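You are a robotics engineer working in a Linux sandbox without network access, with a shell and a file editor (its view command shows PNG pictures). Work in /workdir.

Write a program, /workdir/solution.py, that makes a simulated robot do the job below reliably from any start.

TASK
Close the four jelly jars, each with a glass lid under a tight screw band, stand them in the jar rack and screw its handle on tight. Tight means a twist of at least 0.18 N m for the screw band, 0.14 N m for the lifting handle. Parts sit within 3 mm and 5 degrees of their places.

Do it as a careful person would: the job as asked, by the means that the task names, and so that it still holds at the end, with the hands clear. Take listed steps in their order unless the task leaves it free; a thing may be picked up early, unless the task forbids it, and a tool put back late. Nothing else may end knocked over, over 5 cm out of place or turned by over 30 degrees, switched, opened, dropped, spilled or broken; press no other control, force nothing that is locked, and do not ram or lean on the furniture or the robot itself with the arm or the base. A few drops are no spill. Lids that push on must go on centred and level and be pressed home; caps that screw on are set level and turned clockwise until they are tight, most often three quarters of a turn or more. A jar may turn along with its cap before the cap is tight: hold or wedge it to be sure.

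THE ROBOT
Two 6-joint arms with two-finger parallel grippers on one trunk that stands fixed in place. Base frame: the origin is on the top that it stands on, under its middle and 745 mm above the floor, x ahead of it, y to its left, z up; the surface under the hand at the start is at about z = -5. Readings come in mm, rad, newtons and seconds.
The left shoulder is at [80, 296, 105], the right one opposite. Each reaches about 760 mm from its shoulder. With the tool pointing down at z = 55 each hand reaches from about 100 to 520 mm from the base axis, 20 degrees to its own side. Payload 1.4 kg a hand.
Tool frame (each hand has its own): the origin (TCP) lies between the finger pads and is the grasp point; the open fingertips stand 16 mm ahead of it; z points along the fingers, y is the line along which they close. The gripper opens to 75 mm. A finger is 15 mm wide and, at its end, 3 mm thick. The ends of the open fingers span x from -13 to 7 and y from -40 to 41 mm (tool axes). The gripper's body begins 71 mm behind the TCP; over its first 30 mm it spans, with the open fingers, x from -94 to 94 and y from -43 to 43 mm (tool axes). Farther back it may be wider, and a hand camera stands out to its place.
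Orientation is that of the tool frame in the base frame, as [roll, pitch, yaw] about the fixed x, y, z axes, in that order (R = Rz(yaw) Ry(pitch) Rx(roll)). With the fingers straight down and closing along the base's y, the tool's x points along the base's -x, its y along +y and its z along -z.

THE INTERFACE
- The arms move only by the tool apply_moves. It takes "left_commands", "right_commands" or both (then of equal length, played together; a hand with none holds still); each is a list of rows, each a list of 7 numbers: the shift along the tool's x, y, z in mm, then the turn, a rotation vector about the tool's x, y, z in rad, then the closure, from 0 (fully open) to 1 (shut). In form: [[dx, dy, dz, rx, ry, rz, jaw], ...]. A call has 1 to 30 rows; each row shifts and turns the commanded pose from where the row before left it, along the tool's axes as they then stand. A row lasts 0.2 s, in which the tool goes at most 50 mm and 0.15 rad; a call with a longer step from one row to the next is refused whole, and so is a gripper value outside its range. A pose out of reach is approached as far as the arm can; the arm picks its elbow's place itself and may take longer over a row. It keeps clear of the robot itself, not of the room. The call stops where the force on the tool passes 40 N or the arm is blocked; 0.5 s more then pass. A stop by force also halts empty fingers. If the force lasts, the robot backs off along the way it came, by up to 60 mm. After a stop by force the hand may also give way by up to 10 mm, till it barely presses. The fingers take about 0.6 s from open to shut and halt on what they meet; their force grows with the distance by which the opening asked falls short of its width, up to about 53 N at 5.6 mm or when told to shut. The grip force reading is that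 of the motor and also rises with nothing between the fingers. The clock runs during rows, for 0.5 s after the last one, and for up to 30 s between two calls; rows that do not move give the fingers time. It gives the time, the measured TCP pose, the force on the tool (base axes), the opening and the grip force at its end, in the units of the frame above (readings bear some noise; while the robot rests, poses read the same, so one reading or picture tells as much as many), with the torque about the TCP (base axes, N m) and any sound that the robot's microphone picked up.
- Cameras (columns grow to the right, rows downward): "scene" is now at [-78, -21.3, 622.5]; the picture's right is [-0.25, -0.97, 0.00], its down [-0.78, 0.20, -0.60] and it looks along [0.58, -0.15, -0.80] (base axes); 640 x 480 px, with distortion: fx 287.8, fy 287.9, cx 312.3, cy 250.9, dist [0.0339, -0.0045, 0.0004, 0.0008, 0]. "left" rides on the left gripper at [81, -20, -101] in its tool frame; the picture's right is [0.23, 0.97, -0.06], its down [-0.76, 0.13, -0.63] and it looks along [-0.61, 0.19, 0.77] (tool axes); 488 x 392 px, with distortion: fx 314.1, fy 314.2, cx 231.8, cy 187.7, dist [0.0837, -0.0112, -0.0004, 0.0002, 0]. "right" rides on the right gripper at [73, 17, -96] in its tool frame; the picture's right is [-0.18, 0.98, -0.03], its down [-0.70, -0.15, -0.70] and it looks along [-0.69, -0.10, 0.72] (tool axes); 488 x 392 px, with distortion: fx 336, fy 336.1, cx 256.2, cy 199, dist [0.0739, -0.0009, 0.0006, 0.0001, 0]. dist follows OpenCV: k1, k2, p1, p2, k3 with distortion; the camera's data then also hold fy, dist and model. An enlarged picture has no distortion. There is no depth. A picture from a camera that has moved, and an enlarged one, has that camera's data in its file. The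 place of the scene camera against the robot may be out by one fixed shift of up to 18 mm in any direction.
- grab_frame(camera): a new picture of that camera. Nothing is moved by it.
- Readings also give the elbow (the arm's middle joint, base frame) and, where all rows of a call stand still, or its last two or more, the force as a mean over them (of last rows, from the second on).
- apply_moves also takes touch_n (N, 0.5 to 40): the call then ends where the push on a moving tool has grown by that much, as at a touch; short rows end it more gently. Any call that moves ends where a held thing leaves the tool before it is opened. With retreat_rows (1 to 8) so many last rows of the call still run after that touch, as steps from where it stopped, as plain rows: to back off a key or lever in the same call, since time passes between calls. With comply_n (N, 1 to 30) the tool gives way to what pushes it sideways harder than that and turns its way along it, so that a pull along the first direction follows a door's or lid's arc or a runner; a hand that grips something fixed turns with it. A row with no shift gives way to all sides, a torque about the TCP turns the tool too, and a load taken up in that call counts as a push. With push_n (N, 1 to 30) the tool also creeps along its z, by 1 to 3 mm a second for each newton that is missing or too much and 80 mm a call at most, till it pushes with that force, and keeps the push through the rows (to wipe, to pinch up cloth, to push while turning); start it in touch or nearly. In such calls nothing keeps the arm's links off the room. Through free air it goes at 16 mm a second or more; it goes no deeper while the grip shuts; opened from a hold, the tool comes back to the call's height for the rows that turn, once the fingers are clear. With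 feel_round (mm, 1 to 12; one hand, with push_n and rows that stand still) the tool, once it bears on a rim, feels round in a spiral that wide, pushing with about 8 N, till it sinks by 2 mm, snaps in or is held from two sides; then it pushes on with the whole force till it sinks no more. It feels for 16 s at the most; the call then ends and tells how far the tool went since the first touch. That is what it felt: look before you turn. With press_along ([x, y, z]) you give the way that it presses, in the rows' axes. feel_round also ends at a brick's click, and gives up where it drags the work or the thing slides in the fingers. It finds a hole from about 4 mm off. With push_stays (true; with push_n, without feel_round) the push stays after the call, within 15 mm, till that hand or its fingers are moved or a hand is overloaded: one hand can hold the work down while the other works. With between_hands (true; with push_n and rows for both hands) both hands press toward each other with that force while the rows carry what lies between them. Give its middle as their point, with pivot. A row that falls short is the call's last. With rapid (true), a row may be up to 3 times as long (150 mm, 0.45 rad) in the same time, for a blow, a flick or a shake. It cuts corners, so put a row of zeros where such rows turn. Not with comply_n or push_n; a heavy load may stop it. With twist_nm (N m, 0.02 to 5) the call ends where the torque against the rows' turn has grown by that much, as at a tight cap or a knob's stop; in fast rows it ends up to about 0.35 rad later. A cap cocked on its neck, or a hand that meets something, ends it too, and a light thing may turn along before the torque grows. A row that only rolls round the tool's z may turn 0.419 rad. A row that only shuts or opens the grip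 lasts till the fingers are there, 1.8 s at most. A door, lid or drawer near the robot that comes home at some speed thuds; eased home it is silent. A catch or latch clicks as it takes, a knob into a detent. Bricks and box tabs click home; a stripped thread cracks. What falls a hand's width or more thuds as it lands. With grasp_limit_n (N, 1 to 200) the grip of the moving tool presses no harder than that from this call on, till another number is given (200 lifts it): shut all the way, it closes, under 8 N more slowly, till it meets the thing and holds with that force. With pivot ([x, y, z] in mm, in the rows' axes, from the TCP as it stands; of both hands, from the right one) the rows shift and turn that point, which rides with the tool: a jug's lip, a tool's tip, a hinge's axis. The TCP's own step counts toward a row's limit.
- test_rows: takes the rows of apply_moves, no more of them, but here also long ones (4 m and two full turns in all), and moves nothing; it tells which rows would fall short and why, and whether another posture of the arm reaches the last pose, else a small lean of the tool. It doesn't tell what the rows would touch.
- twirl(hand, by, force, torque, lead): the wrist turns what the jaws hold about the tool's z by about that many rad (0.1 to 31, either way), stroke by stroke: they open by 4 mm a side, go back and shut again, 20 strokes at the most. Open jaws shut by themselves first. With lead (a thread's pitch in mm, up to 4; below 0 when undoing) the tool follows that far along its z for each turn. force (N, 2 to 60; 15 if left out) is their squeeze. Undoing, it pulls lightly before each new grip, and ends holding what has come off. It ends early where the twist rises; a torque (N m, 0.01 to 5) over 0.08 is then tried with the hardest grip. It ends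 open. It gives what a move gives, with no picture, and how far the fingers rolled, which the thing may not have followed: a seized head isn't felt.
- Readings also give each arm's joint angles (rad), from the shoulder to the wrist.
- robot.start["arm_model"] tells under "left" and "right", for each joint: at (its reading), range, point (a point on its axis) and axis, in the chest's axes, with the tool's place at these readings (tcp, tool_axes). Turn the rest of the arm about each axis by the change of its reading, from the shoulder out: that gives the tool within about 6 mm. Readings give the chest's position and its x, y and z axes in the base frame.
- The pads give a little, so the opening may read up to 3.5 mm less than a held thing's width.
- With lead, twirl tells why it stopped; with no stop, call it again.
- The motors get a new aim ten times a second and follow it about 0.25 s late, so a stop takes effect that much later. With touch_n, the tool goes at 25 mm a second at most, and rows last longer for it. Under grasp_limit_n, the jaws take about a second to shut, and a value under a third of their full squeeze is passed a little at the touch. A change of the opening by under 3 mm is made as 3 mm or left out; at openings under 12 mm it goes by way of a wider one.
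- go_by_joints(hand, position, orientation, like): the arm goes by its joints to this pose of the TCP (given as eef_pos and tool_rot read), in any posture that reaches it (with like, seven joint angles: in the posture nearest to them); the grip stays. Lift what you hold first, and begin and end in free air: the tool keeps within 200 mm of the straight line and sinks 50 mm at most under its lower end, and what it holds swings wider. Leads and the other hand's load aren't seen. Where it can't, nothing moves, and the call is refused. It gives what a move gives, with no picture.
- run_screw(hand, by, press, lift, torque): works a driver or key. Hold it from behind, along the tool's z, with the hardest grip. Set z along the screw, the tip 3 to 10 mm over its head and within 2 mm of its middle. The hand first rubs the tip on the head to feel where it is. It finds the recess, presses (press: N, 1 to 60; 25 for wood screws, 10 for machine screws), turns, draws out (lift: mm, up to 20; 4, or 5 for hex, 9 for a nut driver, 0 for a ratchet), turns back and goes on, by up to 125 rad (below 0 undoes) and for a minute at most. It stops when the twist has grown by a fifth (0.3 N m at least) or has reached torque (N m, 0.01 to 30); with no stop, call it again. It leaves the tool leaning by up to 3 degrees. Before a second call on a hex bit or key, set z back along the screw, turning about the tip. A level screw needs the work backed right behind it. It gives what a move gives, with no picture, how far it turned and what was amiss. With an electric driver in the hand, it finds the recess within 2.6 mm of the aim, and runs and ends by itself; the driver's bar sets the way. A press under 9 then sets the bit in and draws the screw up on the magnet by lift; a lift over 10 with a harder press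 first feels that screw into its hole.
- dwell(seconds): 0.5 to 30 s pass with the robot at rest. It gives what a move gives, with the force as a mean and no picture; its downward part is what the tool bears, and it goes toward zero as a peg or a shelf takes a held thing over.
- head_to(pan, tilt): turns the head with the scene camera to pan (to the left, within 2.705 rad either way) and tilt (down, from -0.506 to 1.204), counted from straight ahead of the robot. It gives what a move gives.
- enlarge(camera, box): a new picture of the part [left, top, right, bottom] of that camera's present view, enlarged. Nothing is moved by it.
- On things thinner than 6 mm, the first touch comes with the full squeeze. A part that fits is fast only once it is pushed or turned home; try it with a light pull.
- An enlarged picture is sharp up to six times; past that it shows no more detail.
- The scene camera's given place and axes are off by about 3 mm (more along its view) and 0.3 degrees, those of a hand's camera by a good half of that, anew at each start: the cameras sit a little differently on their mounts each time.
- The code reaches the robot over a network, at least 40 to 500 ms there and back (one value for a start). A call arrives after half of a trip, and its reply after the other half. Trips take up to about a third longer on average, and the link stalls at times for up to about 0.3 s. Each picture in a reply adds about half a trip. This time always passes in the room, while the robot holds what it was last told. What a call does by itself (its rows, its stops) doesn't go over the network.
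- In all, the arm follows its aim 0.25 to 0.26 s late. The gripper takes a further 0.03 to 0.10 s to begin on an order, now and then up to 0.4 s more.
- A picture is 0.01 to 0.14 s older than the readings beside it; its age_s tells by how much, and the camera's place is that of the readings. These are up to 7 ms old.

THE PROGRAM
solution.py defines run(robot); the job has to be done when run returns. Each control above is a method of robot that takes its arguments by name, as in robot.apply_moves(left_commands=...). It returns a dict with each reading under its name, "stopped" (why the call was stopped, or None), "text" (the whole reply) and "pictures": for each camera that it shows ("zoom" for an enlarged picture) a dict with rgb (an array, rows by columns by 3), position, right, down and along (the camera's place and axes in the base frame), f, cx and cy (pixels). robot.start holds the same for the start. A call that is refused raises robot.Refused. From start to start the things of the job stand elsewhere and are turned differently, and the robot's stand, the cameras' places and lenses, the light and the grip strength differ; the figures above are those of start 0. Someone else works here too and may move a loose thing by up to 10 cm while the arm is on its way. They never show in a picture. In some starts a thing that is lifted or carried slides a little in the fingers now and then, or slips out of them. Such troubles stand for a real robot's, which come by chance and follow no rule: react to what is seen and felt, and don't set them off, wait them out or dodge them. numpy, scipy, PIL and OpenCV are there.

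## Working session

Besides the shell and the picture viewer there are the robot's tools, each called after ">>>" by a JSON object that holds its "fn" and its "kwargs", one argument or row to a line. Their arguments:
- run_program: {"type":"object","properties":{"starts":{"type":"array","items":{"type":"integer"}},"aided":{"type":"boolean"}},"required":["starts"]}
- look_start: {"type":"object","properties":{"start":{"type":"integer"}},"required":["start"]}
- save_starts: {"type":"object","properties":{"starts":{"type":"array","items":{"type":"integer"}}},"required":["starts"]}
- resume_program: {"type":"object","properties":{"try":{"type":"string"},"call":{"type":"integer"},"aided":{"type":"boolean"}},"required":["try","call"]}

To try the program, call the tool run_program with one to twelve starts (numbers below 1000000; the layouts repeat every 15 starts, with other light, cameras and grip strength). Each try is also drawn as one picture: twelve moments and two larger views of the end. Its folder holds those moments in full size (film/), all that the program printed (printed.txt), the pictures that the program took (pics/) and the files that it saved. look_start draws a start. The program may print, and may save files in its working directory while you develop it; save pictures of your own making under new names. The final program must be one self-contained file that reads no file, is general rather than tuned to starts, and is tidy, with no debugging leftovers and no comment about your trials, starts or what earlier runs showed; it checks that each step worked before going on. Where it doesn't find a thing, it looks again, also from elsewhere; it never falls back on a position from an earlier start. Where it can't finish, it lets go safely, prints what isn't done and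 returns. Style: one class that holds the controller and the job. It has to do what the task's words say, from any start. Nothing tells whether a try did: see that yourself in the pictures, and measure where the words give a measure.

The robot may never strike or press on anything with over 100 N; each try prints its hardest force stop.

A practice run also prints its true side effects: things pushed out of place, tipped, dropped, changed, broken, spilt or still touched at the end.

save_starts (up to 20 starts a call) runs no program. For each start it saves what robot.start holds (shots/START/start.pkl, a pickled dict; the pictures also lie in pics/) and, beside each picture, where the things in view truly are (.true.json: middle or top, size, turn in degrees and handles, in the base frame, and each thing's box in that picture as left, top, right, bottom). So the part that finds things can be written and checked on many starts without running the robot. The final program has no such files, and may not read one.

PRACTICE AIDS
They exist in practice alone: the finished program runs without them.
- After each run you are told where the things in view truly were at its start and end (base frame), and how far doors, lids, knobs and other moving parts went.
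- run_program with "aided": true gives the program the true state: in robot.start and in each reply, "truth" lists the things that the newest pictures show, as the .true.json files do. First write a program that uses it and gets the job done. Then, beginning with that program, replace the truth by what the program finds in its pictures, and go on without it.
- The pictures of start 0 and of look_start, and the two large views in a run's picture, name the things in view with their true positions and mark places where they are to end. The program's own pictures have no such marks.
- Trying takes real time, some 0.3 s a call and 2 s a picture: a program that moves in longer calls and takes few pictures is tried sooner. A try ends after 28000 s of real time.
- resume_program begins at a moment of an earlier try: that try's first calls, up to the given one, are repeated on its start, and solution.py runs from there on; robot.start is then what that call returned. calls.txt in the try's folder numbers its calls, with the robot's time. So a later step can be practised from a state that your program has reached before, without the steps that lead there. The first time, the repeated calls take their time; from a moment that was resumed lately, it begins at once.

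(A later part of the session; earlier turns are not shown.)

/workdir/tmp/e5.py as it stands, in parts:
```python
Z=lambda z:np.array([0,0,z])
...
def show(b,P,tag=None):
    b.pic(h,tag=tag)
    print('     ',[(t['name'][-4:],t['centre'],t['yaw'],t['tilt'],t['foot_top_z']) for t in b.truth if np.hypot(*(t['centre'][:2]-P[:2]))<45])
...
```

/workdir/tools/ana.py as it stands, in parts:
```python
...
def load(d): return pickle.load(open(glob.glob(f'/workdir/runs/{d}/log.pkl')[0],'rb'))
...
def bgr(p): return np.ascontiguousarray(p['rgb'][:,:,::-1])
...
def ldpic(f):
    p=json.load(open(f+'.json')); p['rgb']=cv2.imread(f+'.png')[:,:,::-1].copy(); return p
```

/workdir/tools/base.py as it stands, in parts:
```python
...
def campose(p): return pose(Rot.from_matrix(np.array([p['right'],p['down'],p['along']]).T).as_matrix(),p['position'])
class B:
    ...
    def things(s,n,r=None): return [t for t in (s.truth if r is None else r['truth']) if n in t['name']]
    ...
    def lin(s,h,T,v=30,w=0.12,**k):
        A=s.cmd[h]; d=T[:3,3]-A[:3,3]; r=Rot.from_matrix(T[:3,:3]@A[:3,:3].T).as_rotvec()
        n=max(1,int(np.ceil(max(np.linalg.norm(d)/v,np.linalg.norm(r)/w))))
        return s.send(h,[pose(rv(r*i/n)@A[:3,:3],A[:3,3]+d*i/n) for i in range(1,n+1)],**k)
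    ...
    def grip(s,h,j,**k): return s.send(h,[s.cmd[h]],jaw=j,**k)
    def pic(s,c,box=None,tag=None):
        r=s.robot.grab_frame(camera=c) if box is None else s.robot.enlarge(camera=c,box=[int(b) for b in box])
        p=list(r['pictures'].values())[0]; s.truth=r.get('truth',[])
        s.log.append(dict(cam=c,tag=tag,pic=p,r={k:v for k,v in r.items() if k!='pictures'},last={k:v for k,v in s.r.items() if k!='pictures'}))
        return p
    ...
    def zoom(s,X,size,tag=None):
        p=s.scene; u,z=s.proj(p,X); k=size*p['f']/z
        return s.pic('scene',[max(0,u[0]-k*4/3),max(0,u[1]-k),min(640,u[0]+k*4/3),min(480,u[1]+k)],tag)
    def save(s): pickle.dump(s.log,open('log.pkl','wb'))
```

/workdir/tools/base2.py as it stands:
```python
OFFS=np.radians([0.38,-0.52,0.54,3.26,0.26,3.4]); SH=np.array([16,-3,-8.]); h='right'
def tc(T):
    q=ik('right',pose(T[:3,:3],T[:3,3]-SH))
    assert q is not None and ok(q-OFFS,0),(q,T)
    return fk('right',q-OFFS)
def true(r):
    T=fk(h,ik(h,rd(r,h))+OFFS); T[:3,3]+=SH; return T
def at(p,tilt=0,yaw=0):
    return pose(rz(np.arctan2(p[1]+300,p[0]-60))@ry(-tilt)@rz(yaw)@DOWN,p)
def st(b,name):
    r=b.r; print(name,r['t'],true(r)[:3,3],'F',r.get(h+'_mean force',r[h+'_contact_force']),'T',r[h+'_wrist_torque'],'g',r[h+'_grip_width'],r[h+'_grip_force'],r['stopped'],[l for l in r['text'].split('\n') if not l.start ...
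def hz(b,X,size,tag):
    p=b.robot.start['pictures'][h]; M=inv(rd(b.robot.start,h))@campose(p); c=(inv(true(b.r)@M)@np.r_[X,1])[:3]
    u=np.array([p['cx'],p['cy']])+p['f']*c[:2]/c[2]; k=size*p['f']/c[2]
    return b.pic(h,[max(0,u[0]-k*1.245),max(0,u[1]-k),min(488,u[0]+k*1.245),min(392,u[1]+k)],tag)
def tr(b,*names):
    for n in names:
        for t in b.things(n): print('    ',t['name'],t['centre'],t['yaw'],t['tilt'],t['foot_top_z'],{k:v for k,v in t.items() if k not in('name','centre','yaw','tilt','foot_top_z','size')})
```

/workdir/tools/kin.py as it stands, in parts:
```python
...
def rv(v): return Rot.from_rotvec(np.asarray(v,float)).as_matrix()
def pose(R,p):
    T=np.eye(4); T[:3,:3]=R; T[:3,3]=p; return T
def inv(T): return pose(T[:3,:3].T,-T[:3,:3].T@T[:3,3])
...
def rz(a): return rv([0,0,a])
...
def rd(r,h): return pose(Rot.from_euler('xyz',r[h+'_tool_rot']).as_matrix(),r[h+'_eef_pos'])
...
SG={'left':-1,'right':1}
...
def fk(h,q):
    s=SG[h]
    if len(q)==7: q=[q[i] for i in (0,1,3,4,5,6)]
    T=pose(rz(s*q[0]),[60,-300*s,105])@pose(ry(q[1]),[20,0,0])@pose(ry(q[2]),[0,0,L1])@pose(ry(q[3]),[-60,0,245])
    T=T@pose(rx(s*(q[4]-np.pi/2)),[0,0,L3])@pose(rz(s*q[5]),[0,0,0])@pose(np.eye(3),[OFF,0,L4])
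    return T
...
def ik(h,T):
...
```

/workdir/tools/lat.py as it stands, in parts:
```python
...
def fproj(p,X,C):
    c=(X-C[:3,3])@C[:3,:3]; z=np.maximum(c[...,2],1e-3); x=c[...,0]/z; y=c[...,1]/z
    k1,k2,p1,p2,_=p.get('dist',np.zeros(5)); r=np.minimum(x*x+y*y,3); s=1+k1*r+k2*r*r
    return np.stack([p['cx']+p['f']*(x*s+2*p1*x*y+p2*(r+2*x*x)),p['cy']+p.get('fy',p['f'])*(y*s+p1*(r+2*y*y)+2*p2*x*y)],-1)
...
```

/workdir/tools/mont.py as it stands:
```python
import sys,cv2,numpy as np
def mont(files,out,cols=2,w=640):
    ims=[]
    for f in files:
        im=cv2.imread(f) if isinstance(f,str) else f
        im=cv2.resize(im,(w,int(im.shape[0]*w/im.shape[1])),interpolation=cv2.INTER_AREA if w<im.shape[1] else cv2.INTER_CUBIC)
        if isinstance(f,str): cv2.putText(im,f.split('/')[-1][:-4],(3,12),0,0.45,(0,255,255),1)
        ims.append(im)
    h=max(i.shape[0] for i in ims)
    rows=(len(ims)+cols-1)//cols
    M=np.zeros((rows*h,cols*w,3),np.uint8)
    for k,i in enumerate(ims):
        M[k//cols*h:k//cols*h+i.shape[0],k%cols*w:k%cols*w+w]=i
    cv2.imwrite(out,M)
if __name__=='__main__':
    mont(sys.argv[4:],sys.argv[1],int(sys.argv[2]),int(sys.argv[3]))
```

```bash
cd /workdir; head -c -2400 $(ls -d runs/* | tail -1)/printed.txt | sed 's/None \[\]//; s/\.0,/,/g'
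```

```text
grip 11.6 [ 245.31 -423.25   18.44] F [-0.21, -0.03, 0.25] T [-0.01, 0, 0.0] g 41.4 58.4 
up 12.9 [ 244.87 -423.47  128.35] F [-0.1, 0.2, -3.4] T [-0.02, 0.01, -0.03] g 41.4 59.2 
      [(' lid', [245, -423, 116.0], -113, 0, [109, 124.0])]
z104 21.8 [166.09   5.85 103.08] F [0.9, 3.5, 0.7] T [0.03, 0.01, -0.01] g 41.4 59.2 
z102 22.6 [166.28   6.64 101.52] F [-0.1, -0.8, 0.3] T [-0.01, 0.06, -0.01] g 41.4 58.9 
z100 23.4 [166.47   6.35  99.12] F [1.1, 1.9, 1.1] T [-0.04, 0.02, -0.01] g 41.4 59.0 
z98 24.1 [166.37   6.24  98.68] F [1.2, 5.3, 5.7] T [0.07, 0.08, 0.0] g 41.4 59.0 
z96 24.9 [166.37   6.23  98.34] F [0.6, 4.9, 8.9] T [0.03, 0.1, -0.02] g 41.4 59.2 
z94 25.7 [166.26   6.12  97.48] F [2.1, 4.5, 13.7] T [0.04, 0.2, -0.02] g 41.4 59.0 
z92 26.5 [165.87   6.21  97.04] F [1.1, 2.9, 16.8] T [0.04, 0.28, 0.0] g 41.4 59.4 
      [(' jar', [167, 6, 40.0], 94, 0, [-1, 81.0]), (' lid', [166, 5, 83.0], -9, 2, [74, 91.0])]
      [(' jar', [167, 6, 40.0], 95, 0, [-1, 81.0]), (' lid', [165, 5, 82.0], -9, 0, [75, 90.0])]
grip 41.5 [ 422.82 -416.8    17.64] F [2.35, -1.12, 2.17] T [0.04, 0, -0.02] g 50.4 59.1 
up 42.9 [ 422.54 -416.61  129.86] F [-5.6, 1.4, -2.9] T [0, -0.03, -0.01] g 50.4 59.0 
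      [('band', [422, -418, 121.0], -168, 0, [111, 132.0])]
z112 53.6 [166.7    4.97 112.6 ] F [0.1, 3.1, 5.9] T [0.04, 0.05, -0.01] g 50.0 56.9 
z110 54.4 [167.18   4.78 112.36] F [-0.5, 1.5, 8.5] T [0.04, 0.06, 0.0] g 50.0 57.1 
z108 55.2 [167.21   4.88 111.57] F [-2.3, 0.9, 11.4] T [0.07, 0.1, -0.01] g 50.0 57.1 
      [(' jar', [167, 6, 40.0], 94, 0, [-1, 81.0]), (' lid', [166, 6, 82.0], -9, 1, [74, 90.0]), ('band', [164, 3, 100.0], 22, 1, [89, 111.0])]
turn 56.8 [166.99   6.09 107.08] F [0.6, 4.5, 1.1] T [-0.02, 0.04, 0.05] g 50.0 57.1 
turn 58.2 [167.15   5.3  107.3 ] F [-0.4, 1.8, 0.1] T [-0.01, -0.02, 0.06] g 50.0 57.0 
turn 59.6 [166.65   5.64 106.93] F [-0.3, -3.7, -1.4] T [0.01, 0.03, 0.02] g 50.0 57.3 
      [(' jar', [167, 6, 40.0], 94, 0, [-1, 81.0]), (' lid', [166, 5, 82.0], -11, 0, [75, 90.0]), ('band', [165, 6, 95.0], -47, 1, [84, 106.0])]
turn 61.1 [166.75   5.02 107.24] F [-2.2, -2.3, -1.3] T [0.01, -0.01, 0.04] g 50.0 56.7 
turn 62.5 [167.77   5.73 106.36] F [1.4, 3.1, 0.6] T [-0.01, 0, 0.02] g 50.0 57.2 
turn 63.9 [167.01   5.59 106.76] F [1.8, 4.8, 1.4] T [-0.02, 0.01, 0.01] g 50.0 57.1 
      [(' jar', [167, 6, 40.0], 94, 0, [-1, 81.0]), (' lid', [167, 5, 82.0], -12, 0, [75, 90.0]), ('band', [168, 5, 94.0], -115, 2, [83, 106.0])]
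turn 65.3 [166.86   5.74 106.89] F [1.1, 4.2, 1.0] T [-0.02, -0.01, 0.01] g 50.0 56.8 
turn 66.7 [166.37   6.92 106.8 ] F [2.4, 4.8, 1.7] T [-0.01, 0.05, 0.04] g 50.0 57.1 
turn 68.1 [166.5    7.1  106.78] F [2, 2.3, 1.0] T [-0.04, -0.03, 0.03] g 50.0 56.4 
      [(' jar', [167, 6, 40.0], 94, 0, [-2, 81.0]), (' lid', [168, 5, 82.0], -19, 0, [74, 90.0]), ('band', [168, 3, 95.0], 176, 1, [84, 106.0])]
regrip 79.6 [168.25   6.5  104.89] F [-0.4, 3.5, 10.6] T [-0.22, 0.15, -0.04] g 49.7 57.8 
turn 81.0 [168.15   6.99 104.87] F [-2.6, -2.5, 6.3] T [-0.11, 0.06, 0.05] g 49.7 58.1 
turn 82.4 [169.95   6.13 105.04] F [0, 2.5, 10.7] T [-0.21, 0.15, 0.05] g 49.7 58.2 
turn 83.8 [170.67   3.47 104.93] F [0.4, -2.7, 7.0] T [-0.06, 0.09, 0.05] g 49.7 57.9 
      [(' jar', [173, -1, 40.0], 82, 1, [-2, 81.0]), (' lid', [173, -1, 82.0], -35, 1, [74, 90.0]), ('band', [172, -1, 90.0], 107, 6, [75, 104.0])]
turn 85.4 [169.48  -0.61 105.04] F [-0.2, -4.2, 5.4] T [0.04, 0.09, 0.02] g 49.7 58.2 
turn 86.
```

```bash
cd /workdir; rm tmp/a.png; python3 - <<'EOF'
import sys; sys.path.insert(0,'tools')
from ana import *
L=load('009_start4'); I=[i for i,e in enumerate(L) if e['tag'] in('above','on','lidon')]; print(I,len(L))
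mont([bgr(L[i]['pic']) for i in I+[I[-1]+3,I[-1]+4,len(L)-1]],'tmp/a.png',4,440)
EOF
grep -n . runs/009_start4/calls.txt | sed -n '28,62p' | cut -d: -f2 | tr '\n' ';'
```

```text
[4, 6, 8, 13, 15] 26
28 27.8 s apply_moves;29 27.8 s grab_frame;30 29.4 s apply_moves;31 29.5 s enlarge;32 30.9 s apply_moves;33 34.6 s apply_moves;34 35.4 s apply_moves;35 36.6 s apply_moves;36 36.7 s grab_frame;37 37.5 s apply_moves;38 37.6 s grab_frame;39 38.4 s apply_moves;40 40.0 s apply_moves;41 41.5 s apply_moves;42 42.9 s apply_moves;43 42.9 s grab_frame;44 44.1 s apply_moves;45 48.0 s apply_moves;46 51.5 s apply_moves;47 51.5 s grab_frame;48 52.7 s apply_moves;49 52.8 s enlarge;50 53.6 s apply_moves;51 54.4 s apply_moves;52 55.2 s apply_moves;53 55.3 s grab_frame;54 55.4 s enlarge;55 56.8 s apply_moves;56 58.2 s apply_moves;57 59.6 s apply_moves;58 59.7 s grab_frame;59 61.1 s apply_moves;60 62.5 s apply_moves;61 63.9 s apply_moves;62 63.9 s grab_frame;
```

View /workdir/tmp/a.png

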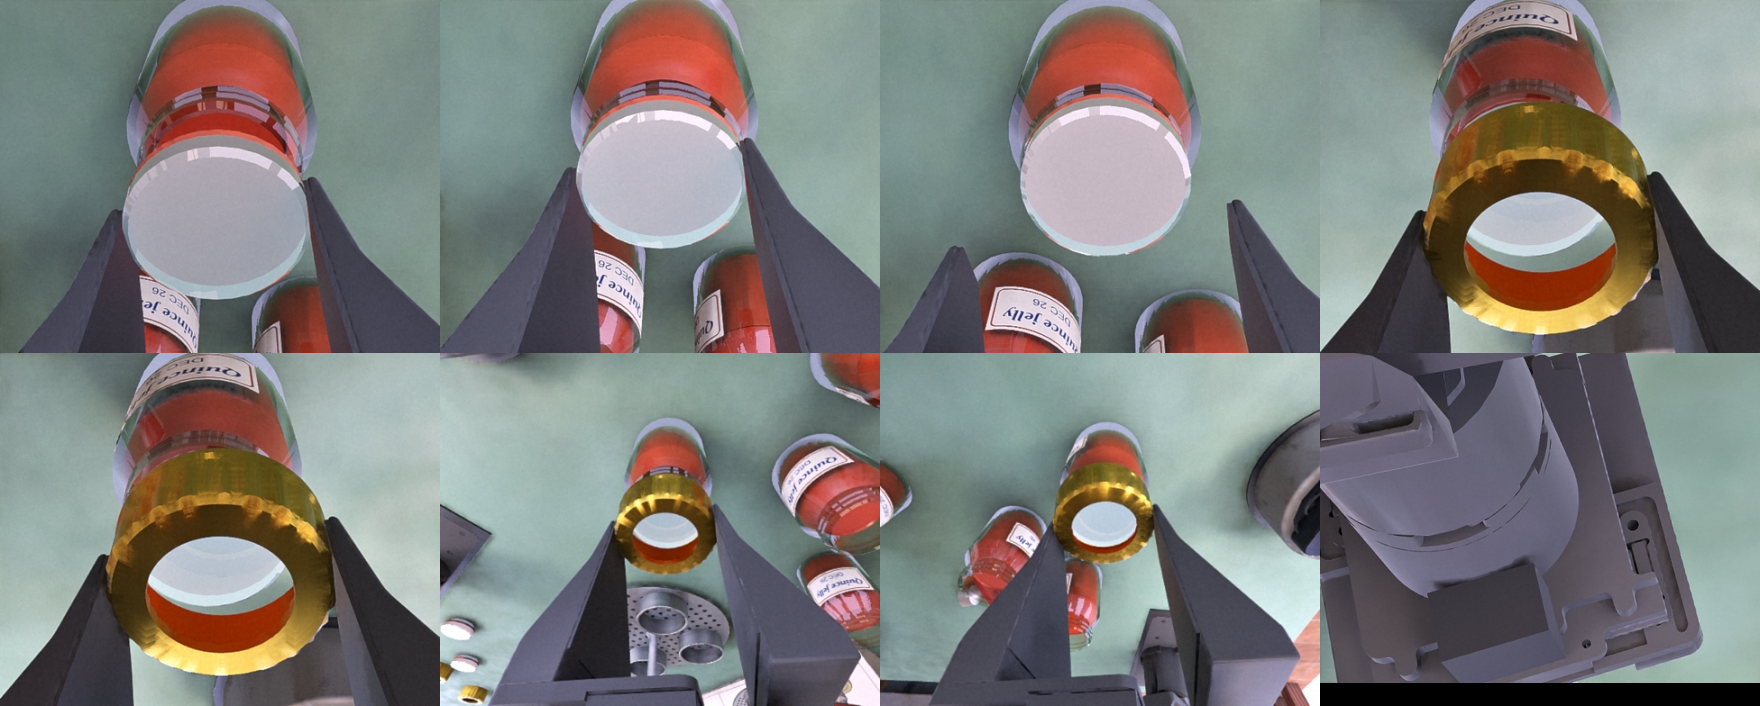

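```bash
cd /workdir; sed -n '1,7p' tmp/e5.py >> tools/base2.py; sed -i "s/p=b.robot.start\['pictures'\]\[h\]; M=inv(rd(b.robot.start,h))@campose(p)/p=b.p0; M=b.M/" tools/base2.py
cat >> tools/base2.py <<'EOF'
def init(robot):
    b=B(robot); b.p0=b.pic(h); b.M=inv(rd(b.r,h))@campose(b.p0); return b
def raw(b,rows,**k):
    b.r=b.robot.apply_moves(right_commands=rows,**k); b.cmd[h]=rd(b.r,h)
EOF
cat > tmp/e6.py <<'EOF'
def run(robot):
  print(robot.start.keys())
  robot.start.update(robot.dwell(seconds=.5))
  b=init(robot)
  try:
    jar=np.array([167,6,0.]); show(b,jar)
    b.lin(h,tc(at(jar+[2,2,116],0,1.8))); show(b,jar)
    raw(b,[[0,0,0,0,0,0,1]]*3,push_n=8,feel_round=4); st(b,'feel'); show(b,jar)
    for k in range(4):
        for i in range(3):
            raw(b,[[0,0,0,0,0,.15,1]]*8,push_n=15,twist_nm=.4); st(b,'turn'); show(b,jar)
        hz(b,jar+Z(85),45,'on')
        z0=true(b.r)[2,3]; raw(b,[[0,0,0,0,0,0,0]]); st(b,'open'); show(b,jar)
        t=min(b.things('band'),key=lambda t:np.hypot(*(t['centre'][:2]-jar[:2]))); jar=np.r_[t['centre'][:2],0]; z0=t['centre'][2]+7
        if k==3: break
        b.jaw[h]=0
        b.lin(h,tc(at(jar+Z(z0),0,0)));b.lin(h,tc(at(jar+Z(z0),0,1.8))); st(b,'back'); b.grip(h,1); st(b,'regrip'); show(b,jar)
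  finally: b.save()
EOF
cat tools/kin.py tools/base.py tools/base2.py tmp/e6.py > solution.py
```

```text
(no output)
```

>>> {"fn": "resume_program", "kwargs": {
  "try": "009_start4",
  "call": 48,
  "aided": true
}}

```text
start 4: the program ran to its end; ended at 133 s after 55 calls; force stops 0; side effects: none; picture: runs/010_start4/film.png
truly, at the start (base frame, mm): jar rack middle [352.0, -196.0, 64.0], turned 81.0 degrees; quince jelly jar middle [167.0, 6.0, 40.0], turned 95.0 degrees; quince jelly jar middle [255.0, 80.0, 40.0], turned -70.0 degrees; glass lid middle [405.0, -698.0, 6.0], turned 39.0 degrees; quince jelly jar middle [194.0, 138.0, 40.0], turned 60.0 degrees; glass lid middle [197.0, -525.0, 6.0], turned -144.0 degrees; quince jelly jar middle [379.0, 42.0, 40.0], turned -95.0 degrees; screw band middle [267.0, -675.0, 9.0], turned -45.0 degrees; screw band middle [400.0, -504.0, 9.0], turned 6.0 degrees; screw band middle [423.0, -416.0, 9.0], turned -167.0 degrees; screw band middle [171.0, -607.0, 9.0], turned -3.0 degrees; lifting handle middle [313.0, 178.0, 9.0], turned -77.0 degrees; water bath pot middle [634.0, 276.0, 90.0], turned -112.0 degrees; leaflet middle [671.0, -186.0, 131.0], turned -82.0 degrees; copper preserving pan middle [682.0, -627.0, 52.0], turned -54.0 degrees
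truly, at the end (base frame, mm): jar rack middle [352.0, -196.0, 64.0], turned 81.0 degrees; quince jelly jar middle [117.0, 3.0, 40.0], turned -180.0 degrees; glass lid middle [145.0, -406.0, 6.0], turned 29.0 degrees; quince jelly jar middle [255.0, 80.0, 40.0], turned -70.0 degrees; glass lid middle [405.0, -698.0, 6.0], turned 39.0 degrees; quince jelly jar middle [194.0, 138.0, 40.0], turned 60.0 degrees; glass lid middle [197.0, -525.0, 6.0], turned -144.0 degrees; glass lid middle [118.0, 3.0, 82.0], turned 76.0 degrees; screw band middle [267.0, -675.0, 9.0], turned -45.0 degrees; screw band middle [117.0, 3.0, 82.0], turned -78.0 degrees; screw band middle [171.0, -607.0, 9.0], turned -3.0 degrees; lifting handle middle [313.0, 178.0, 9.0], turned -77.0 degrees; water bath pot middle [634.0, 276.0, 90.0], turned -112.0 degrees
, 95.0])]
turn 109.3 [163.83   2.25  87.92] F [0.0, 3.1, 18.2] T [-0.18, 0.42, 0.1] g 50.0 58.5 None []
      [(' jar', [165.0, 0.0, 40.0], 72.0, 2, [-2.0, 83.0]), (' lid', [164.0, -1.0, 83.0], -32.0, 2, [74.0, 91.0]), ('band', [164.0, 0.0, 84.0], -99.0, 2, [72.0, 96.0])]
turn 111.6 [161.08   4.15  86.93] F [3.1, -0.3, 16.9] T [0.03, 0.14, 0.11] g 50.0 58.4 None []
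      [(' jar', [165.0, 1.0, 41.0], 71.0, 2, [-2.0, 83.0]), (' lid', [163.0, 0.0, 83.0], -33.0, 2, [74.0, 92.0]), ('band', [163.0, 1.0, 83.0], -168.0, 2, [71.0, 95.0])]
turn 113.9 [151.87   7.2   86.49] F [-1.2, -2.9, 15.5] T [-0.09, -0.24, 0.07] g 50.0 57.5 None []
      [(' jar', [149.0, 4.0, 41.0], 19.0, 3, [-2.0, 83.0]), (' lid', [150.0, 4.0, 83.0], -86.0, 3, [74.0, 92.0]), ('band', [151.0, 5.0, 83.0], 124.0, 3, [71.0, 95.0])]
open 115.1 [159.66   8.13  78.68] F [-0.52, -1.58, 3.3] T [0.0, 0.04, 0.02] g 74.9 0.0 None []
      [(' jar', [148.0, 2.0, 40.0], 19.0, 0, [-1.0, 81.0]), (' lid', [147.0, 2.0, 82.0], -86.0, 0, [75.0, 90.0]), ('band', [148.0, 2.0, 82.0], 124.0, 0, [72.0, 93.0])]
back 122.6 [150.13   2.89  88.04] F [0.3, 2.1, 0.2] T [-0.01, -0.01, -0.07] g 74.9 0.0 None []
regrip 124.1 [149.94   3.99  87.92] F [0.23, 1.55, 0.39] T [-0.03, -0.01, -0.01] g 50.0 58.5 None []
      [(' jar', [147.0, 2.0, 40.0], 19.0, 0, [-2.0, 81.0]), (' lid', [147.0, 1.0, 82.0], -85.0, 0, [75.0, 90.0]), ('band', [147.0, 1.0, 82.0], 124.0, 0, [71.0, 93.0])]
turn 126.8 [148.25 -11.85  85.88] F [0.2, -1.1, 14.1] T [-0.17, 0.35, 0.13] g 50.0 58.2 None []
      [(' jar', [147.0, -13.0, 40.0], -45.0, 0, [-2.0, 81.0]), (' lid', [146.0, -12.0, 82.0], -150.0, 0, [74.0, 90.0]), ('band', [147.0, -13.0, 82.0], 57.0, 0, [71.0, 93.0])]
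turn 129.0 [127.21 -11.06  85.75] F [-3.2, -2.7, 13.7] T [0.09, 0.12, 0.17] g 50.0 57.0 None []
      [(' jar', [126.0, -12.0, 40.0], -114.0, 1, [-2.0, 81.0]), (' lid', [126.0, -11.0, 82.0], 142.0, 1, [74.0, 90.0]), ('band', [126.0, -12.0, 82.0], -12.0, 1, [71.0, 93.0])]
turn 131.3 [119.97   8.66  86.52] F [-3.1, -1.4, 15.5] T [0.05, 0.03, 0.19] g 50.0 57.6 None []
      [(' jar', [118.0, 5.0, 41.0], 179.0, 3, [-2.0, 84.0]), (' lid', [120.0, 7.0, 83.0], 74.0, 3, [74.0, 92.0]), ('band', [119.0, 6.0, 83.0], -79.0, 3, [71.0, 96.0])]
open 132.5 [144.87   9.    74.02] F [-1.42, -1.0, 5.3] T [0.0, 0.06, 0.02] g 74.9 0.0 None []
      [(' jar', [117.0, 3.0, 40.0], -180.0, 0, [-1.0, 81.0]), (' lid', [118.0, 3.0, 82.0], 76.0, 0, [75.0, 90.0]), ('band', [117.0, 3.0, 82.0], -78.0, 0, [72.0, 93.0])]
```

```bash
cd /workdir; head -c -2400 $(ls -d runs/* | tail -1)/printed.txt | sed 's/None \[\]//; s/\.0,/,/g'
```

```text
dict_keys(['stopped', 'text', 't', 'left_eef_pos', 'left_tool_rot', 'left_contact_force', 'left_wrist_torque', 'left_grip_width', 'left_grip_force', 'left_joint angles', 'left_elbow', 'right_eef_pos', 'right_tool_rot', 'right_contact_force', 'right_wrist_torque', 'right_grip_width', 'right_grip_force', 'right_joint angles', 'right_elbow', "right joints allow a turn about the tool's z of", 'chest position', 'chest axes', 'head pan, tilt', 'truth', 'pictures', 'arm_model'])
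      [(' jar', [167, 6, 40.0], 95, 0, [-1, 81.0]), (' lid', [165, 5, 82.0], -9, 0, [75, 90.0]), ('band', [164, 3, 103.0], 22, 1, [92, 114.0])]
      [(' jar', [167, 6, 40.0], 95, 0, [-1, 81.0]), (' lid', [165, 5, 82.0], -9, 0, [75, 90.0]), ('band', [165, 6, 103.0], 22, 1, [92, 114.0])]
feel 72.9 [167.07  11.33 100.24] F [-0.94, -0.92, 8.98] T [0.09, 0, -0.09] g 50.0 56.5 None ['the right tool went since the first touch: [0.3, 0, 0.1]']
      [(' jar', [167, 7, 40.0], 97, 1, [-2, 81.0]), (' lid', [166, 9, 82.0], -6, 1, [74, 90.0]), ('band', [167, 8, 88.0], 20, 1, [77, 99.0])]
turn 75.2 [164.43   6.62  98.77] F [0.5, -1.3, 14.9] T [-0.26, 0.18, 0.1] g 50.0 57.5 
      [(' jar', [166, 6, 40.0], 97, 2, [-2, 82.0]), (' lid', [164, 6, 83.0], -7, 2, [74, 91.0]), ('band', [164, 5, 88.0], -46, 2, [76, 100.0])]
turn 77.5 [158.39  10.04  98.28] F [3, 1.4, 18.1] T [-0.06, 0.1, 0.11] g 50.0 57.2 
      [(' jar', [164, 7, 41.0], 96, 3, [-2, 84.0]), (' lid', [161, 8, 83.0], -7, 3, [74, 92.0]), ('band', [162, 7, 88.0], -115, 4, [75, 100.0])]
turn 79.8 [159.9   15.75  97.76] F [2.7, -4.4, 16.7] T [-0.17, -0.07, 0.08] g 50.0 56.3 
      [(' jar', [165, 8, 41.0], 95, 4, [-2, 85.0]), (' lid', [163, 12, 84.0], -9, 4, [74, 93.0]), ('band', [163, 11, 87.0], 175, 4, [74, 100.0])]
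open 81.0 [160.41  18.85  92.29] F [1.06, -1.71, 6.4] T [-0.06, 0, 0.03] g 74.9 0.1 
      [(' jar', [166, 6, 40.0], 95, 0, [-1, 81.0]), (' lid', [165, 6, 82.0], -7, 0, [75, 90.0]), ('band', [166, 6, 86.0], 175, 0, [75, 96.0])]
back 88.3 [165.95   6.56  91.69] F [0.5, 2.9, 1.4] T [0, 0, 0.0] g 74.9 0.1 
regrip 89.8 [165.96   7.77  92.14] F [0.43, 0.92, 1.01] T [-0.08, 0.02, -0.03] g 50.0 59.3 
      [(' jar', [167, 5, 40.0], 95, 1, [-2, 81.0]), (' lid', [166, 4, 82.0], -7, 1, [75, 90.0]), ('band', [166, 5, 86.0], 175, 1, [75, 97.0])]
turn 92.2 [164.5    6.57  90.01] F [1.5, 4.1, 16.7] T [-0.14, 0.36, 0.11] g 50.0 58.6 
      [(' jar', [167, 4, 40.0], 89, 2, [-2, 83.0]), (' lid', [165, 3, 83.0], -13, 2, [74, 91.0]), ('band', [166, 4, 86.0], 107, 2, [74, 97.0])]
turn 94.5 [162.97   8.4   89.11] F [4.2, 0.9, 18.4] T [-0.04, 0.11, 0.05] g 50.0 58.3 
      [(' jar', [167, 4, 41.0], 87, 2, [-2, 83.0]), (' lid', [164, 4, 83.0], -14, 2, [74, 92.0]), ('band', [165, 5, 85.0], 38, 2, [73, 97.0])]
turn 96.8 [162.43   9.43  88.54] F [3.2, -3, 19.5] T [-0.01, -0.2, 0.06] g 50.0 58.4 
      [(' jar', [164, 4, 41.0], 79, 2, [-2, 83.0]), (' lid', [163, 5, 83.0], -23, 2, [74, 92.0]), ('band', [164, 6, 85.0], -31, 2, [73, 97.0])]
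open 98.0 [162.86  12.62  82.94] F [1.15, -1.27, 6.32] T [-0.04, 0.04, 0.05] g 74.9 0.0 
      [(' jar', [164, 2, 40.0], 79, 0, [-1, 81.0]), (' lid', [165, 3, 82.0], -26, 0, [75, 90.0]), ('band', [164, 2, 84.0], -31, 0, [73, 94.0])]
back 105.4 [164.02   2.23  88.84] F [-0.5, -3.1, -1.7] T [0.01, -0.02, -0.07] g 74.9 0.1 
regrip 106.9 [164.98   3.54  89.61] F [-0.04, 0.16, 1.27] T [-0.05, -0.02, -0.04] g 50.0 58.6 
      [(' jar', [164, 2, 40.0], 78, 1, [-2, 81.0]), (' lid', [165, 0, 82.0], -26, 1, [74, 90.0]), ('band', [164, 1, 84.0], -31, 1, [73, 95.0])]
turn 109.3 [163.83   2.25  87.92] F [0, 3.1, 18.2] T [-0.18, 0.42, 0.1] g 50.0 58.5 None
```

```bash
cd /workdir
python3 - <<'EOF'
import sys; sys.path.insert(0,'/workdir/tools')
from lat import *
D=pickle.load(open('tmp/cal.pkl','rb'))['005_start4']; h='right'
M=pose(Rot.from_matrix([e[3][:3,:3] for e in D]).mean().as_matrix(),np.mean([e[3][:3,3] for e in D],0))
Q=[ik(h,e[1]@e[3]@inv(M)) for e in D]; W=pose(rz(np.radians(81)),[352,-196,3]); O=[inv(e[2]@e[3])@W for e in D]
sig=np.r_[np.radians([.5,.7,.7,4,4,4]),[20]*3,[2]*3,np.radians([.2]*3)]
def cam(x,q):
    T=fk(h,q+x[:6]); T[:3,3]+=x[6:9]; return T@M@pose(rv(x[12:15]),x[9:12])
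def res(x):
    E=[inv(W)@cam(x*sig,q)@o for q,o in zip(Q,O)]
    return np.r_[np.ravel([np.r_[e[:3,3]/.5,np.degrees(Rot.from_matrix(e[:3,:3]).as_rotvec())/.15] for e in E]),x]
r=least_squares(res,np.zeros(15)); x=r.x*sig; print(np.degrees(x[:6]),x[6:12],np.degrees(x[12:]),np.sqrt((r.fun[:-15].reshape(-1,6)**2).mean(0)))
L=load('008_start4'); out=[]
for e in L:
    if e['cam']==h: out.append((e['tag'],e['pic'],cam(x,ik(h,campose(e['pic'])@inv(M)))))
for f in sorted(glob.glob('runs/007_start4/pics/*zoom.png'))[13:18]:
    p=ldpic(f[:-4]); out.append(('band2',p,cam(x,ik(h,campose(p)@inv(M)))))
pickle.dump(out,open('tmp/views.pkl','wb'))
def circ(im,p,C,c,r,z,col):
    a=np.linspace(0,2*np.pi,72,endpoint=False)
    for u in fproj(p,np.c_[c[0]+r*np.cos(a),c[1]+r*np.sin(a),0*a+z],C): cv2.circle(im,tuple((u*16).round().astype(int)),10,col,-1,cv2.LINE_AA,4)
from scipy.optimize import minimize
from scipy.ndimage import map_coordinates as mc
def grads(V,s):
    return [[np.stack([cv2.Sobel(cv2.GaussianBlur(np.log(p['rgb'].astype(np.float32)+15),(0,0),s),-1,*d)]) [0] for d in ((1,0),(0,1))] for _,p,_ in V]
def score(V,G,x):
    a=np.linspace(0,2*np.pi,120,endpoint=False); t=0
    for (_,p,C),(gx,gy) in zip(V,G):
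        u=fproj(p,np.c_[x[0]+x[2]*np.cos(a),x[1]+x[2]*np.sin(a),0*a+x[3]],C).astype(np.float32); d=np.roll(u,1,0)-np.roll(u,-1,0); d/=np.linalg.norm(d,axis=1)[:,None]
        f=lambda g:np.stack([mc(g[...,k],[u[:,1],u[:,0]],order=1) for k in range(3)],1)
        t+=np.sqrt(np.linalg.norm(f(gx)*d[:,1:]-f(gy)*d[:,:1],axis=1)).mean()
    return -t
def fit(tag,x0,sel=None):
    V=[v for v in out if v[0] in tag]; V=V if sel is None else [V[i] for i in sel]; x=np.array(x0,float)
    for s in (4,2,1):
        if tag==('rack',): s=max(s/3,.7)
        G=grads(V,s); r=minimize(lambda x:score(V,G,x),x,method='Nelder-Mead',options=dict(initial_simplex=x+np.r_[np.zeros((1,4)),np.eye(4)*.5],xatol=.02,fatol=1e-4)); x=r.x
    print(tag,x0,'->',x,round(r.fun,2))
fit(('band2',),[423,-416,16.5,20]);fit(('band2',),[423,-416,16.5,17])
for r,z in((20,14),(21.5,12.5),(21.5,7),(21.5,5)): fit(('lid',),[245,-423,r,z])
for r,z in((3,130),(6,120)): fit(('post',),[352,-196,r,z])
fit(('rack',),[352,-196,110,3])
for k in range(4):
    c=W@[72*np.cos(np.pi/4+k*np.pi/2),72*np.sin(np.pi/4+k*np.pi/2),0,1]
    for r in (30,32.5): fit(('rack',),[c[0].round(1),c[1].round(1),r,27])
for r,z in((18,66),(21,81),(25,52)): fit(('jar','jartop'),[167,6,r,z],range(6))
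EOF
```

```text
[ 0.27 -0.41  0.44  3.71  0.13  3.28] [15.73 -3.66 -6.37  1.63 -0.36  0.15] [-0.23  0.01 -0.02] [1.48 1.12 1.43 1.26 1.26 1.02]
('band2',) [423, -416, 16.5, 20] -> [ 422.5  -416.65   16.26   20.16] -5.82
('band2',) [423, -416, 16.5, 17] -> [ 422.5  -416.65   16.26   20.16] -5.82
('lid',) [245, -423, 20, 14] -> [ 244.1  -424.09   21.23   11.53] -4.63
('lid',) [245, -423, 21.5, 12.5] -> [ 244.1  -424.09   21.23   11.53] -4.63
('lid',) [245, -423, 21.5, 7] -> [ 244.1  -424.09   21.23   11.53] -4.63
('lid',) [245, -423, 21.5, 5] -> [ 243.93 -424.44   21.56    6.48] -4.17
('post',) [352, -196, 3, 130] -> [ 351.84 -196.21    2.94  128.9 ] -3.38
('post',) [352, -196, 6, 120] -> [ 351.82 -196.2     4.12  118.88] -3.39
('rack',) [352, -196, 110, 3] -> [ 351.78 -195.99  108.76    5.45] -2.21
('rack',) [np.float64(309.7), np.float64(-137.8), 30, 27] -> [ 311.84 -138.5    30.93   22.93] -3.11
('rack',) [np.float64(309.7), np.float64(-137.8), 32.5, 27] -> [ 312.12 -139.72   30.53   24.84] -3.05
('rack',) [np.float64(293.8), np.float64(-238.3), 30, 27] -> [ 294.88 -237.25   29.13   25.38] -2.98
('rack',) [np.float64(293.8), np.float64(-238.3), 32.5, 27] -> [ 295.06 -237.45   32.18   25.88] -2.07
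('rack',) [np.float64(394.3), np.float64(-254.2), 30, 27] -> [ 393.58 -251.52   30.45   26.22] -3.92
('rack',) [np.float64(394.3), np.float64(-254.2), 32.5, 27] -> [ 393.3  -251.37   30.42   26.54] -3.92
('rack',) [np.float64(410.2), np.float64(-153.7), 30, 27] -> [ 408.96 -153.82   30.7    26.92] -4.46
('rack',) [np.float64(410.2), np.float64(-153.7), 32.5, 27] -> [ 409.71 -155.93   30.54   26.35] -4.59
('jar', 'jartop') [167, 6, 18, 66] -> [165.68   7.13  18.59  68.05] -6.75
('jar', 'jartop') [167, 6, 21, 81] -> [167.09   7.88  19.79  84.32] -5.53
('jar', 'jartop') [167, 6, 25, 52] -> [167.31   7.21  25.69  52.65] -4.52
```

>>> {"fn": "save_starts", "kwargs": {
  "starts": [15,16,17,18,19,20,21,22,23,24,25,26,27,28,29,30]
}}

```text
shots/15: start.pkl, pics/000_scene.true.json, pics/000_right.true.json, pics/000_left.true.json
shots/16: start.pkl, pics/000_scene.true.json, pics/000_right.true.json, pics/000_left.true.json
shots/17: start.pkl, pics/000_scene.true.json, pics/000_right.true.json, pics/000_left.true.json
shots/18: start.pkl, pics/000_scene.true.json, pics/000_right.true.json, pics/000_left.true.json
shots/19: start.pkl, pics/000_scene.true.json, pics/000_right.true.json, pics/000_left.true.json
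shots/20: start.pkl, pics/000_scene.true.json, pics/000_right.true.json, pics/000_left.true.json
shots/21: start.pkl, pics/000_scene.true.json, pics/000_right.true.json, pics/000_left.true.json
shots/22: start.pkl, pics/000_scene.true.json, pics/000_right.true.json, pics/000_left.true.json
shots/23: start.pkl, pics/000_scene.true.json, pics/000_right.true.json, pics/000_left.true.json
shots/24: start.pkl, pics/000_scene.true.json, pics/000_right.true.json, pics/000_left.true.json
shots/25: start.pkl, pics/000_scene.true.json, pics/000_right.true.json, pics/000_left.true.json
shots/26: start.pkl, pics/000_scene.true.json, pics/000_right.true.json, pics/000_left.true.json
shots/27: start.pkl, pics/000_scene.true.json, pics/000_right.true.json, pics/000_left.true.json
shots/28: start.pkl, pics/000_scene.true.json, pics/000_right.true.json, pics/000_left.true.json
shots/29: start.pkl, pics/000_scene.true.json, pics/000_right.true.json, pics/000_left.true.json
shots/30: start.pkl, pics/000_scene.true.json, pics/000_right.true.json, pics/000_left.true.json
```

```bash
cd /workdir; python3 - <<'EOF'
import sys; sys.path.insert(0,'/workdir/tools')
from lat import *
for s in (15,30,17,25):
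    seen={}
    for f in glob.glob(f'shots/{s}/pics/*.true.json'):
        for t in json.load(open(f))['things']: seen[(t['name'],tuple(t['centre']))]=t
    print(s,[(n[-6:],[(int(t['centre'][0]),int(t['centre'][1]),int(t['yaw'])) for k,t in seen.items() if k[0]==n]) for n in sorted(set(k[0] for k in seen))])
Ms=[];S=set()
for s in range(31):
    d=pickle.load(open(f'shots/{s}/start.pkl','rb'))
    for t in json.load(open(f'shots/{s}/pics/000_scene.true.json'))['things']: S.add((t['name'],tuple(t['size']),t['tilt']))
    for h in SG:
        p=d['pictures'][h]; M=inv(rd(d,h))@campose(p); Ms.append(np.r_[M[:3,3]*[1,SG[h],1],np.degrees(np.arctan2(-M[0,2],M[2,2])),p['f'],fproj(p,np.zeros(3),M)])
print(np.min(Ms,0),np.max(Ms,0)); print(S)
EOF
```

```text
15 [('ng pan', [(716, -411, -120)]), ('ss lid', [(353, -416, 149), (230, -310, 105), (377, -294, 153), (449, -285, 56)]), ('r rack', [(447, -74, -172)]), ('handle', [(214, 234, -174)]), ('ly jar', [(142, 66, 87), (287, 300, 55), (329, 136, 91), (442, 168, -85)]), ('w band', [(265, -386, 91), (214, -580, 139), (472, -507, 27), (255, -179, -175)]), ('th pot', [(529, 426, -94)])]
30 [('ng pan', [(716, -411, -120)]), ('ss lid', [(353, -416, 149), (230, -310, 105), (377, -294, 153), (449, -285, 56)]), ('r rack', [(447, -74, -172)]), ('handle', [(214, 234, -174)]), ('ly jar', [(142, 66, 87), (287, 300, 55), (329, 136, 91), (442, 168, -85)]), ('w band', [(265, -386, 91), (214, -580, 139), (472, -507, 27), (255, -179, -175)]), ('th pot', [(529, 426, -94)])]
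17 [('ng pan', [(508, -213, -158)]), ('ss lid', [(441, 16, 31), (495, 95, 96), (319, -151, 110), (373, -42, -37)]), ('r rack', [(353, 291, -13)]), ('handle', [(380, 548, 25)]), ('ly jar', [(196, 411, 171), (288, 495, -114), (579, 391, -140), (582, 579, -50)]), ('w band', [(165, -164, 33), (299, 19, 146), (227, -102, 102), (102, 171, 86)])]
25 [('ng pan', [(565, -167, -52)]), ('ss lid', [(327, -150, -37), (279, -194, -170), (381, -82, -146), (273, 67, -25)]), ('r rack', [(286, 326, -118)]), ('eaflet', [(632, 255, -86)]), ('handle', [(186, 632, 0)]), ('ly jar', [(152, 477, 168), (304, 588, -77), (376, 495, -18)]), ('w band', [(82, 107, -106), (470, 69, -57), (462, 224, -20), (386, 99, -85)])]
[  71.48   10.22 -100.05   35.8   268.6   203.44  152.78] [ 86.42  22.22 -93.58  45.69 360.8  283.03 227.34]
{('screw band', (52.0, 51.0, 21.0), 0), ('copper preserving pan', (308.0, 300.0, 106.0), 0), ('jar rack', (220.0, 220.0, 131.0), 0), ('water bath pot', (262.0, 255.0, 182.0), 0), ('glass lid', (43.0, 43.0, 15.0), 0), ('leaflet', (420.0, 193.0, 265.0), 0), ('quince jelly jar', (56.0, 56.0, 82.0), 0), ('lifting handle', (60.0, 24.0, 42.0), 99)}
```

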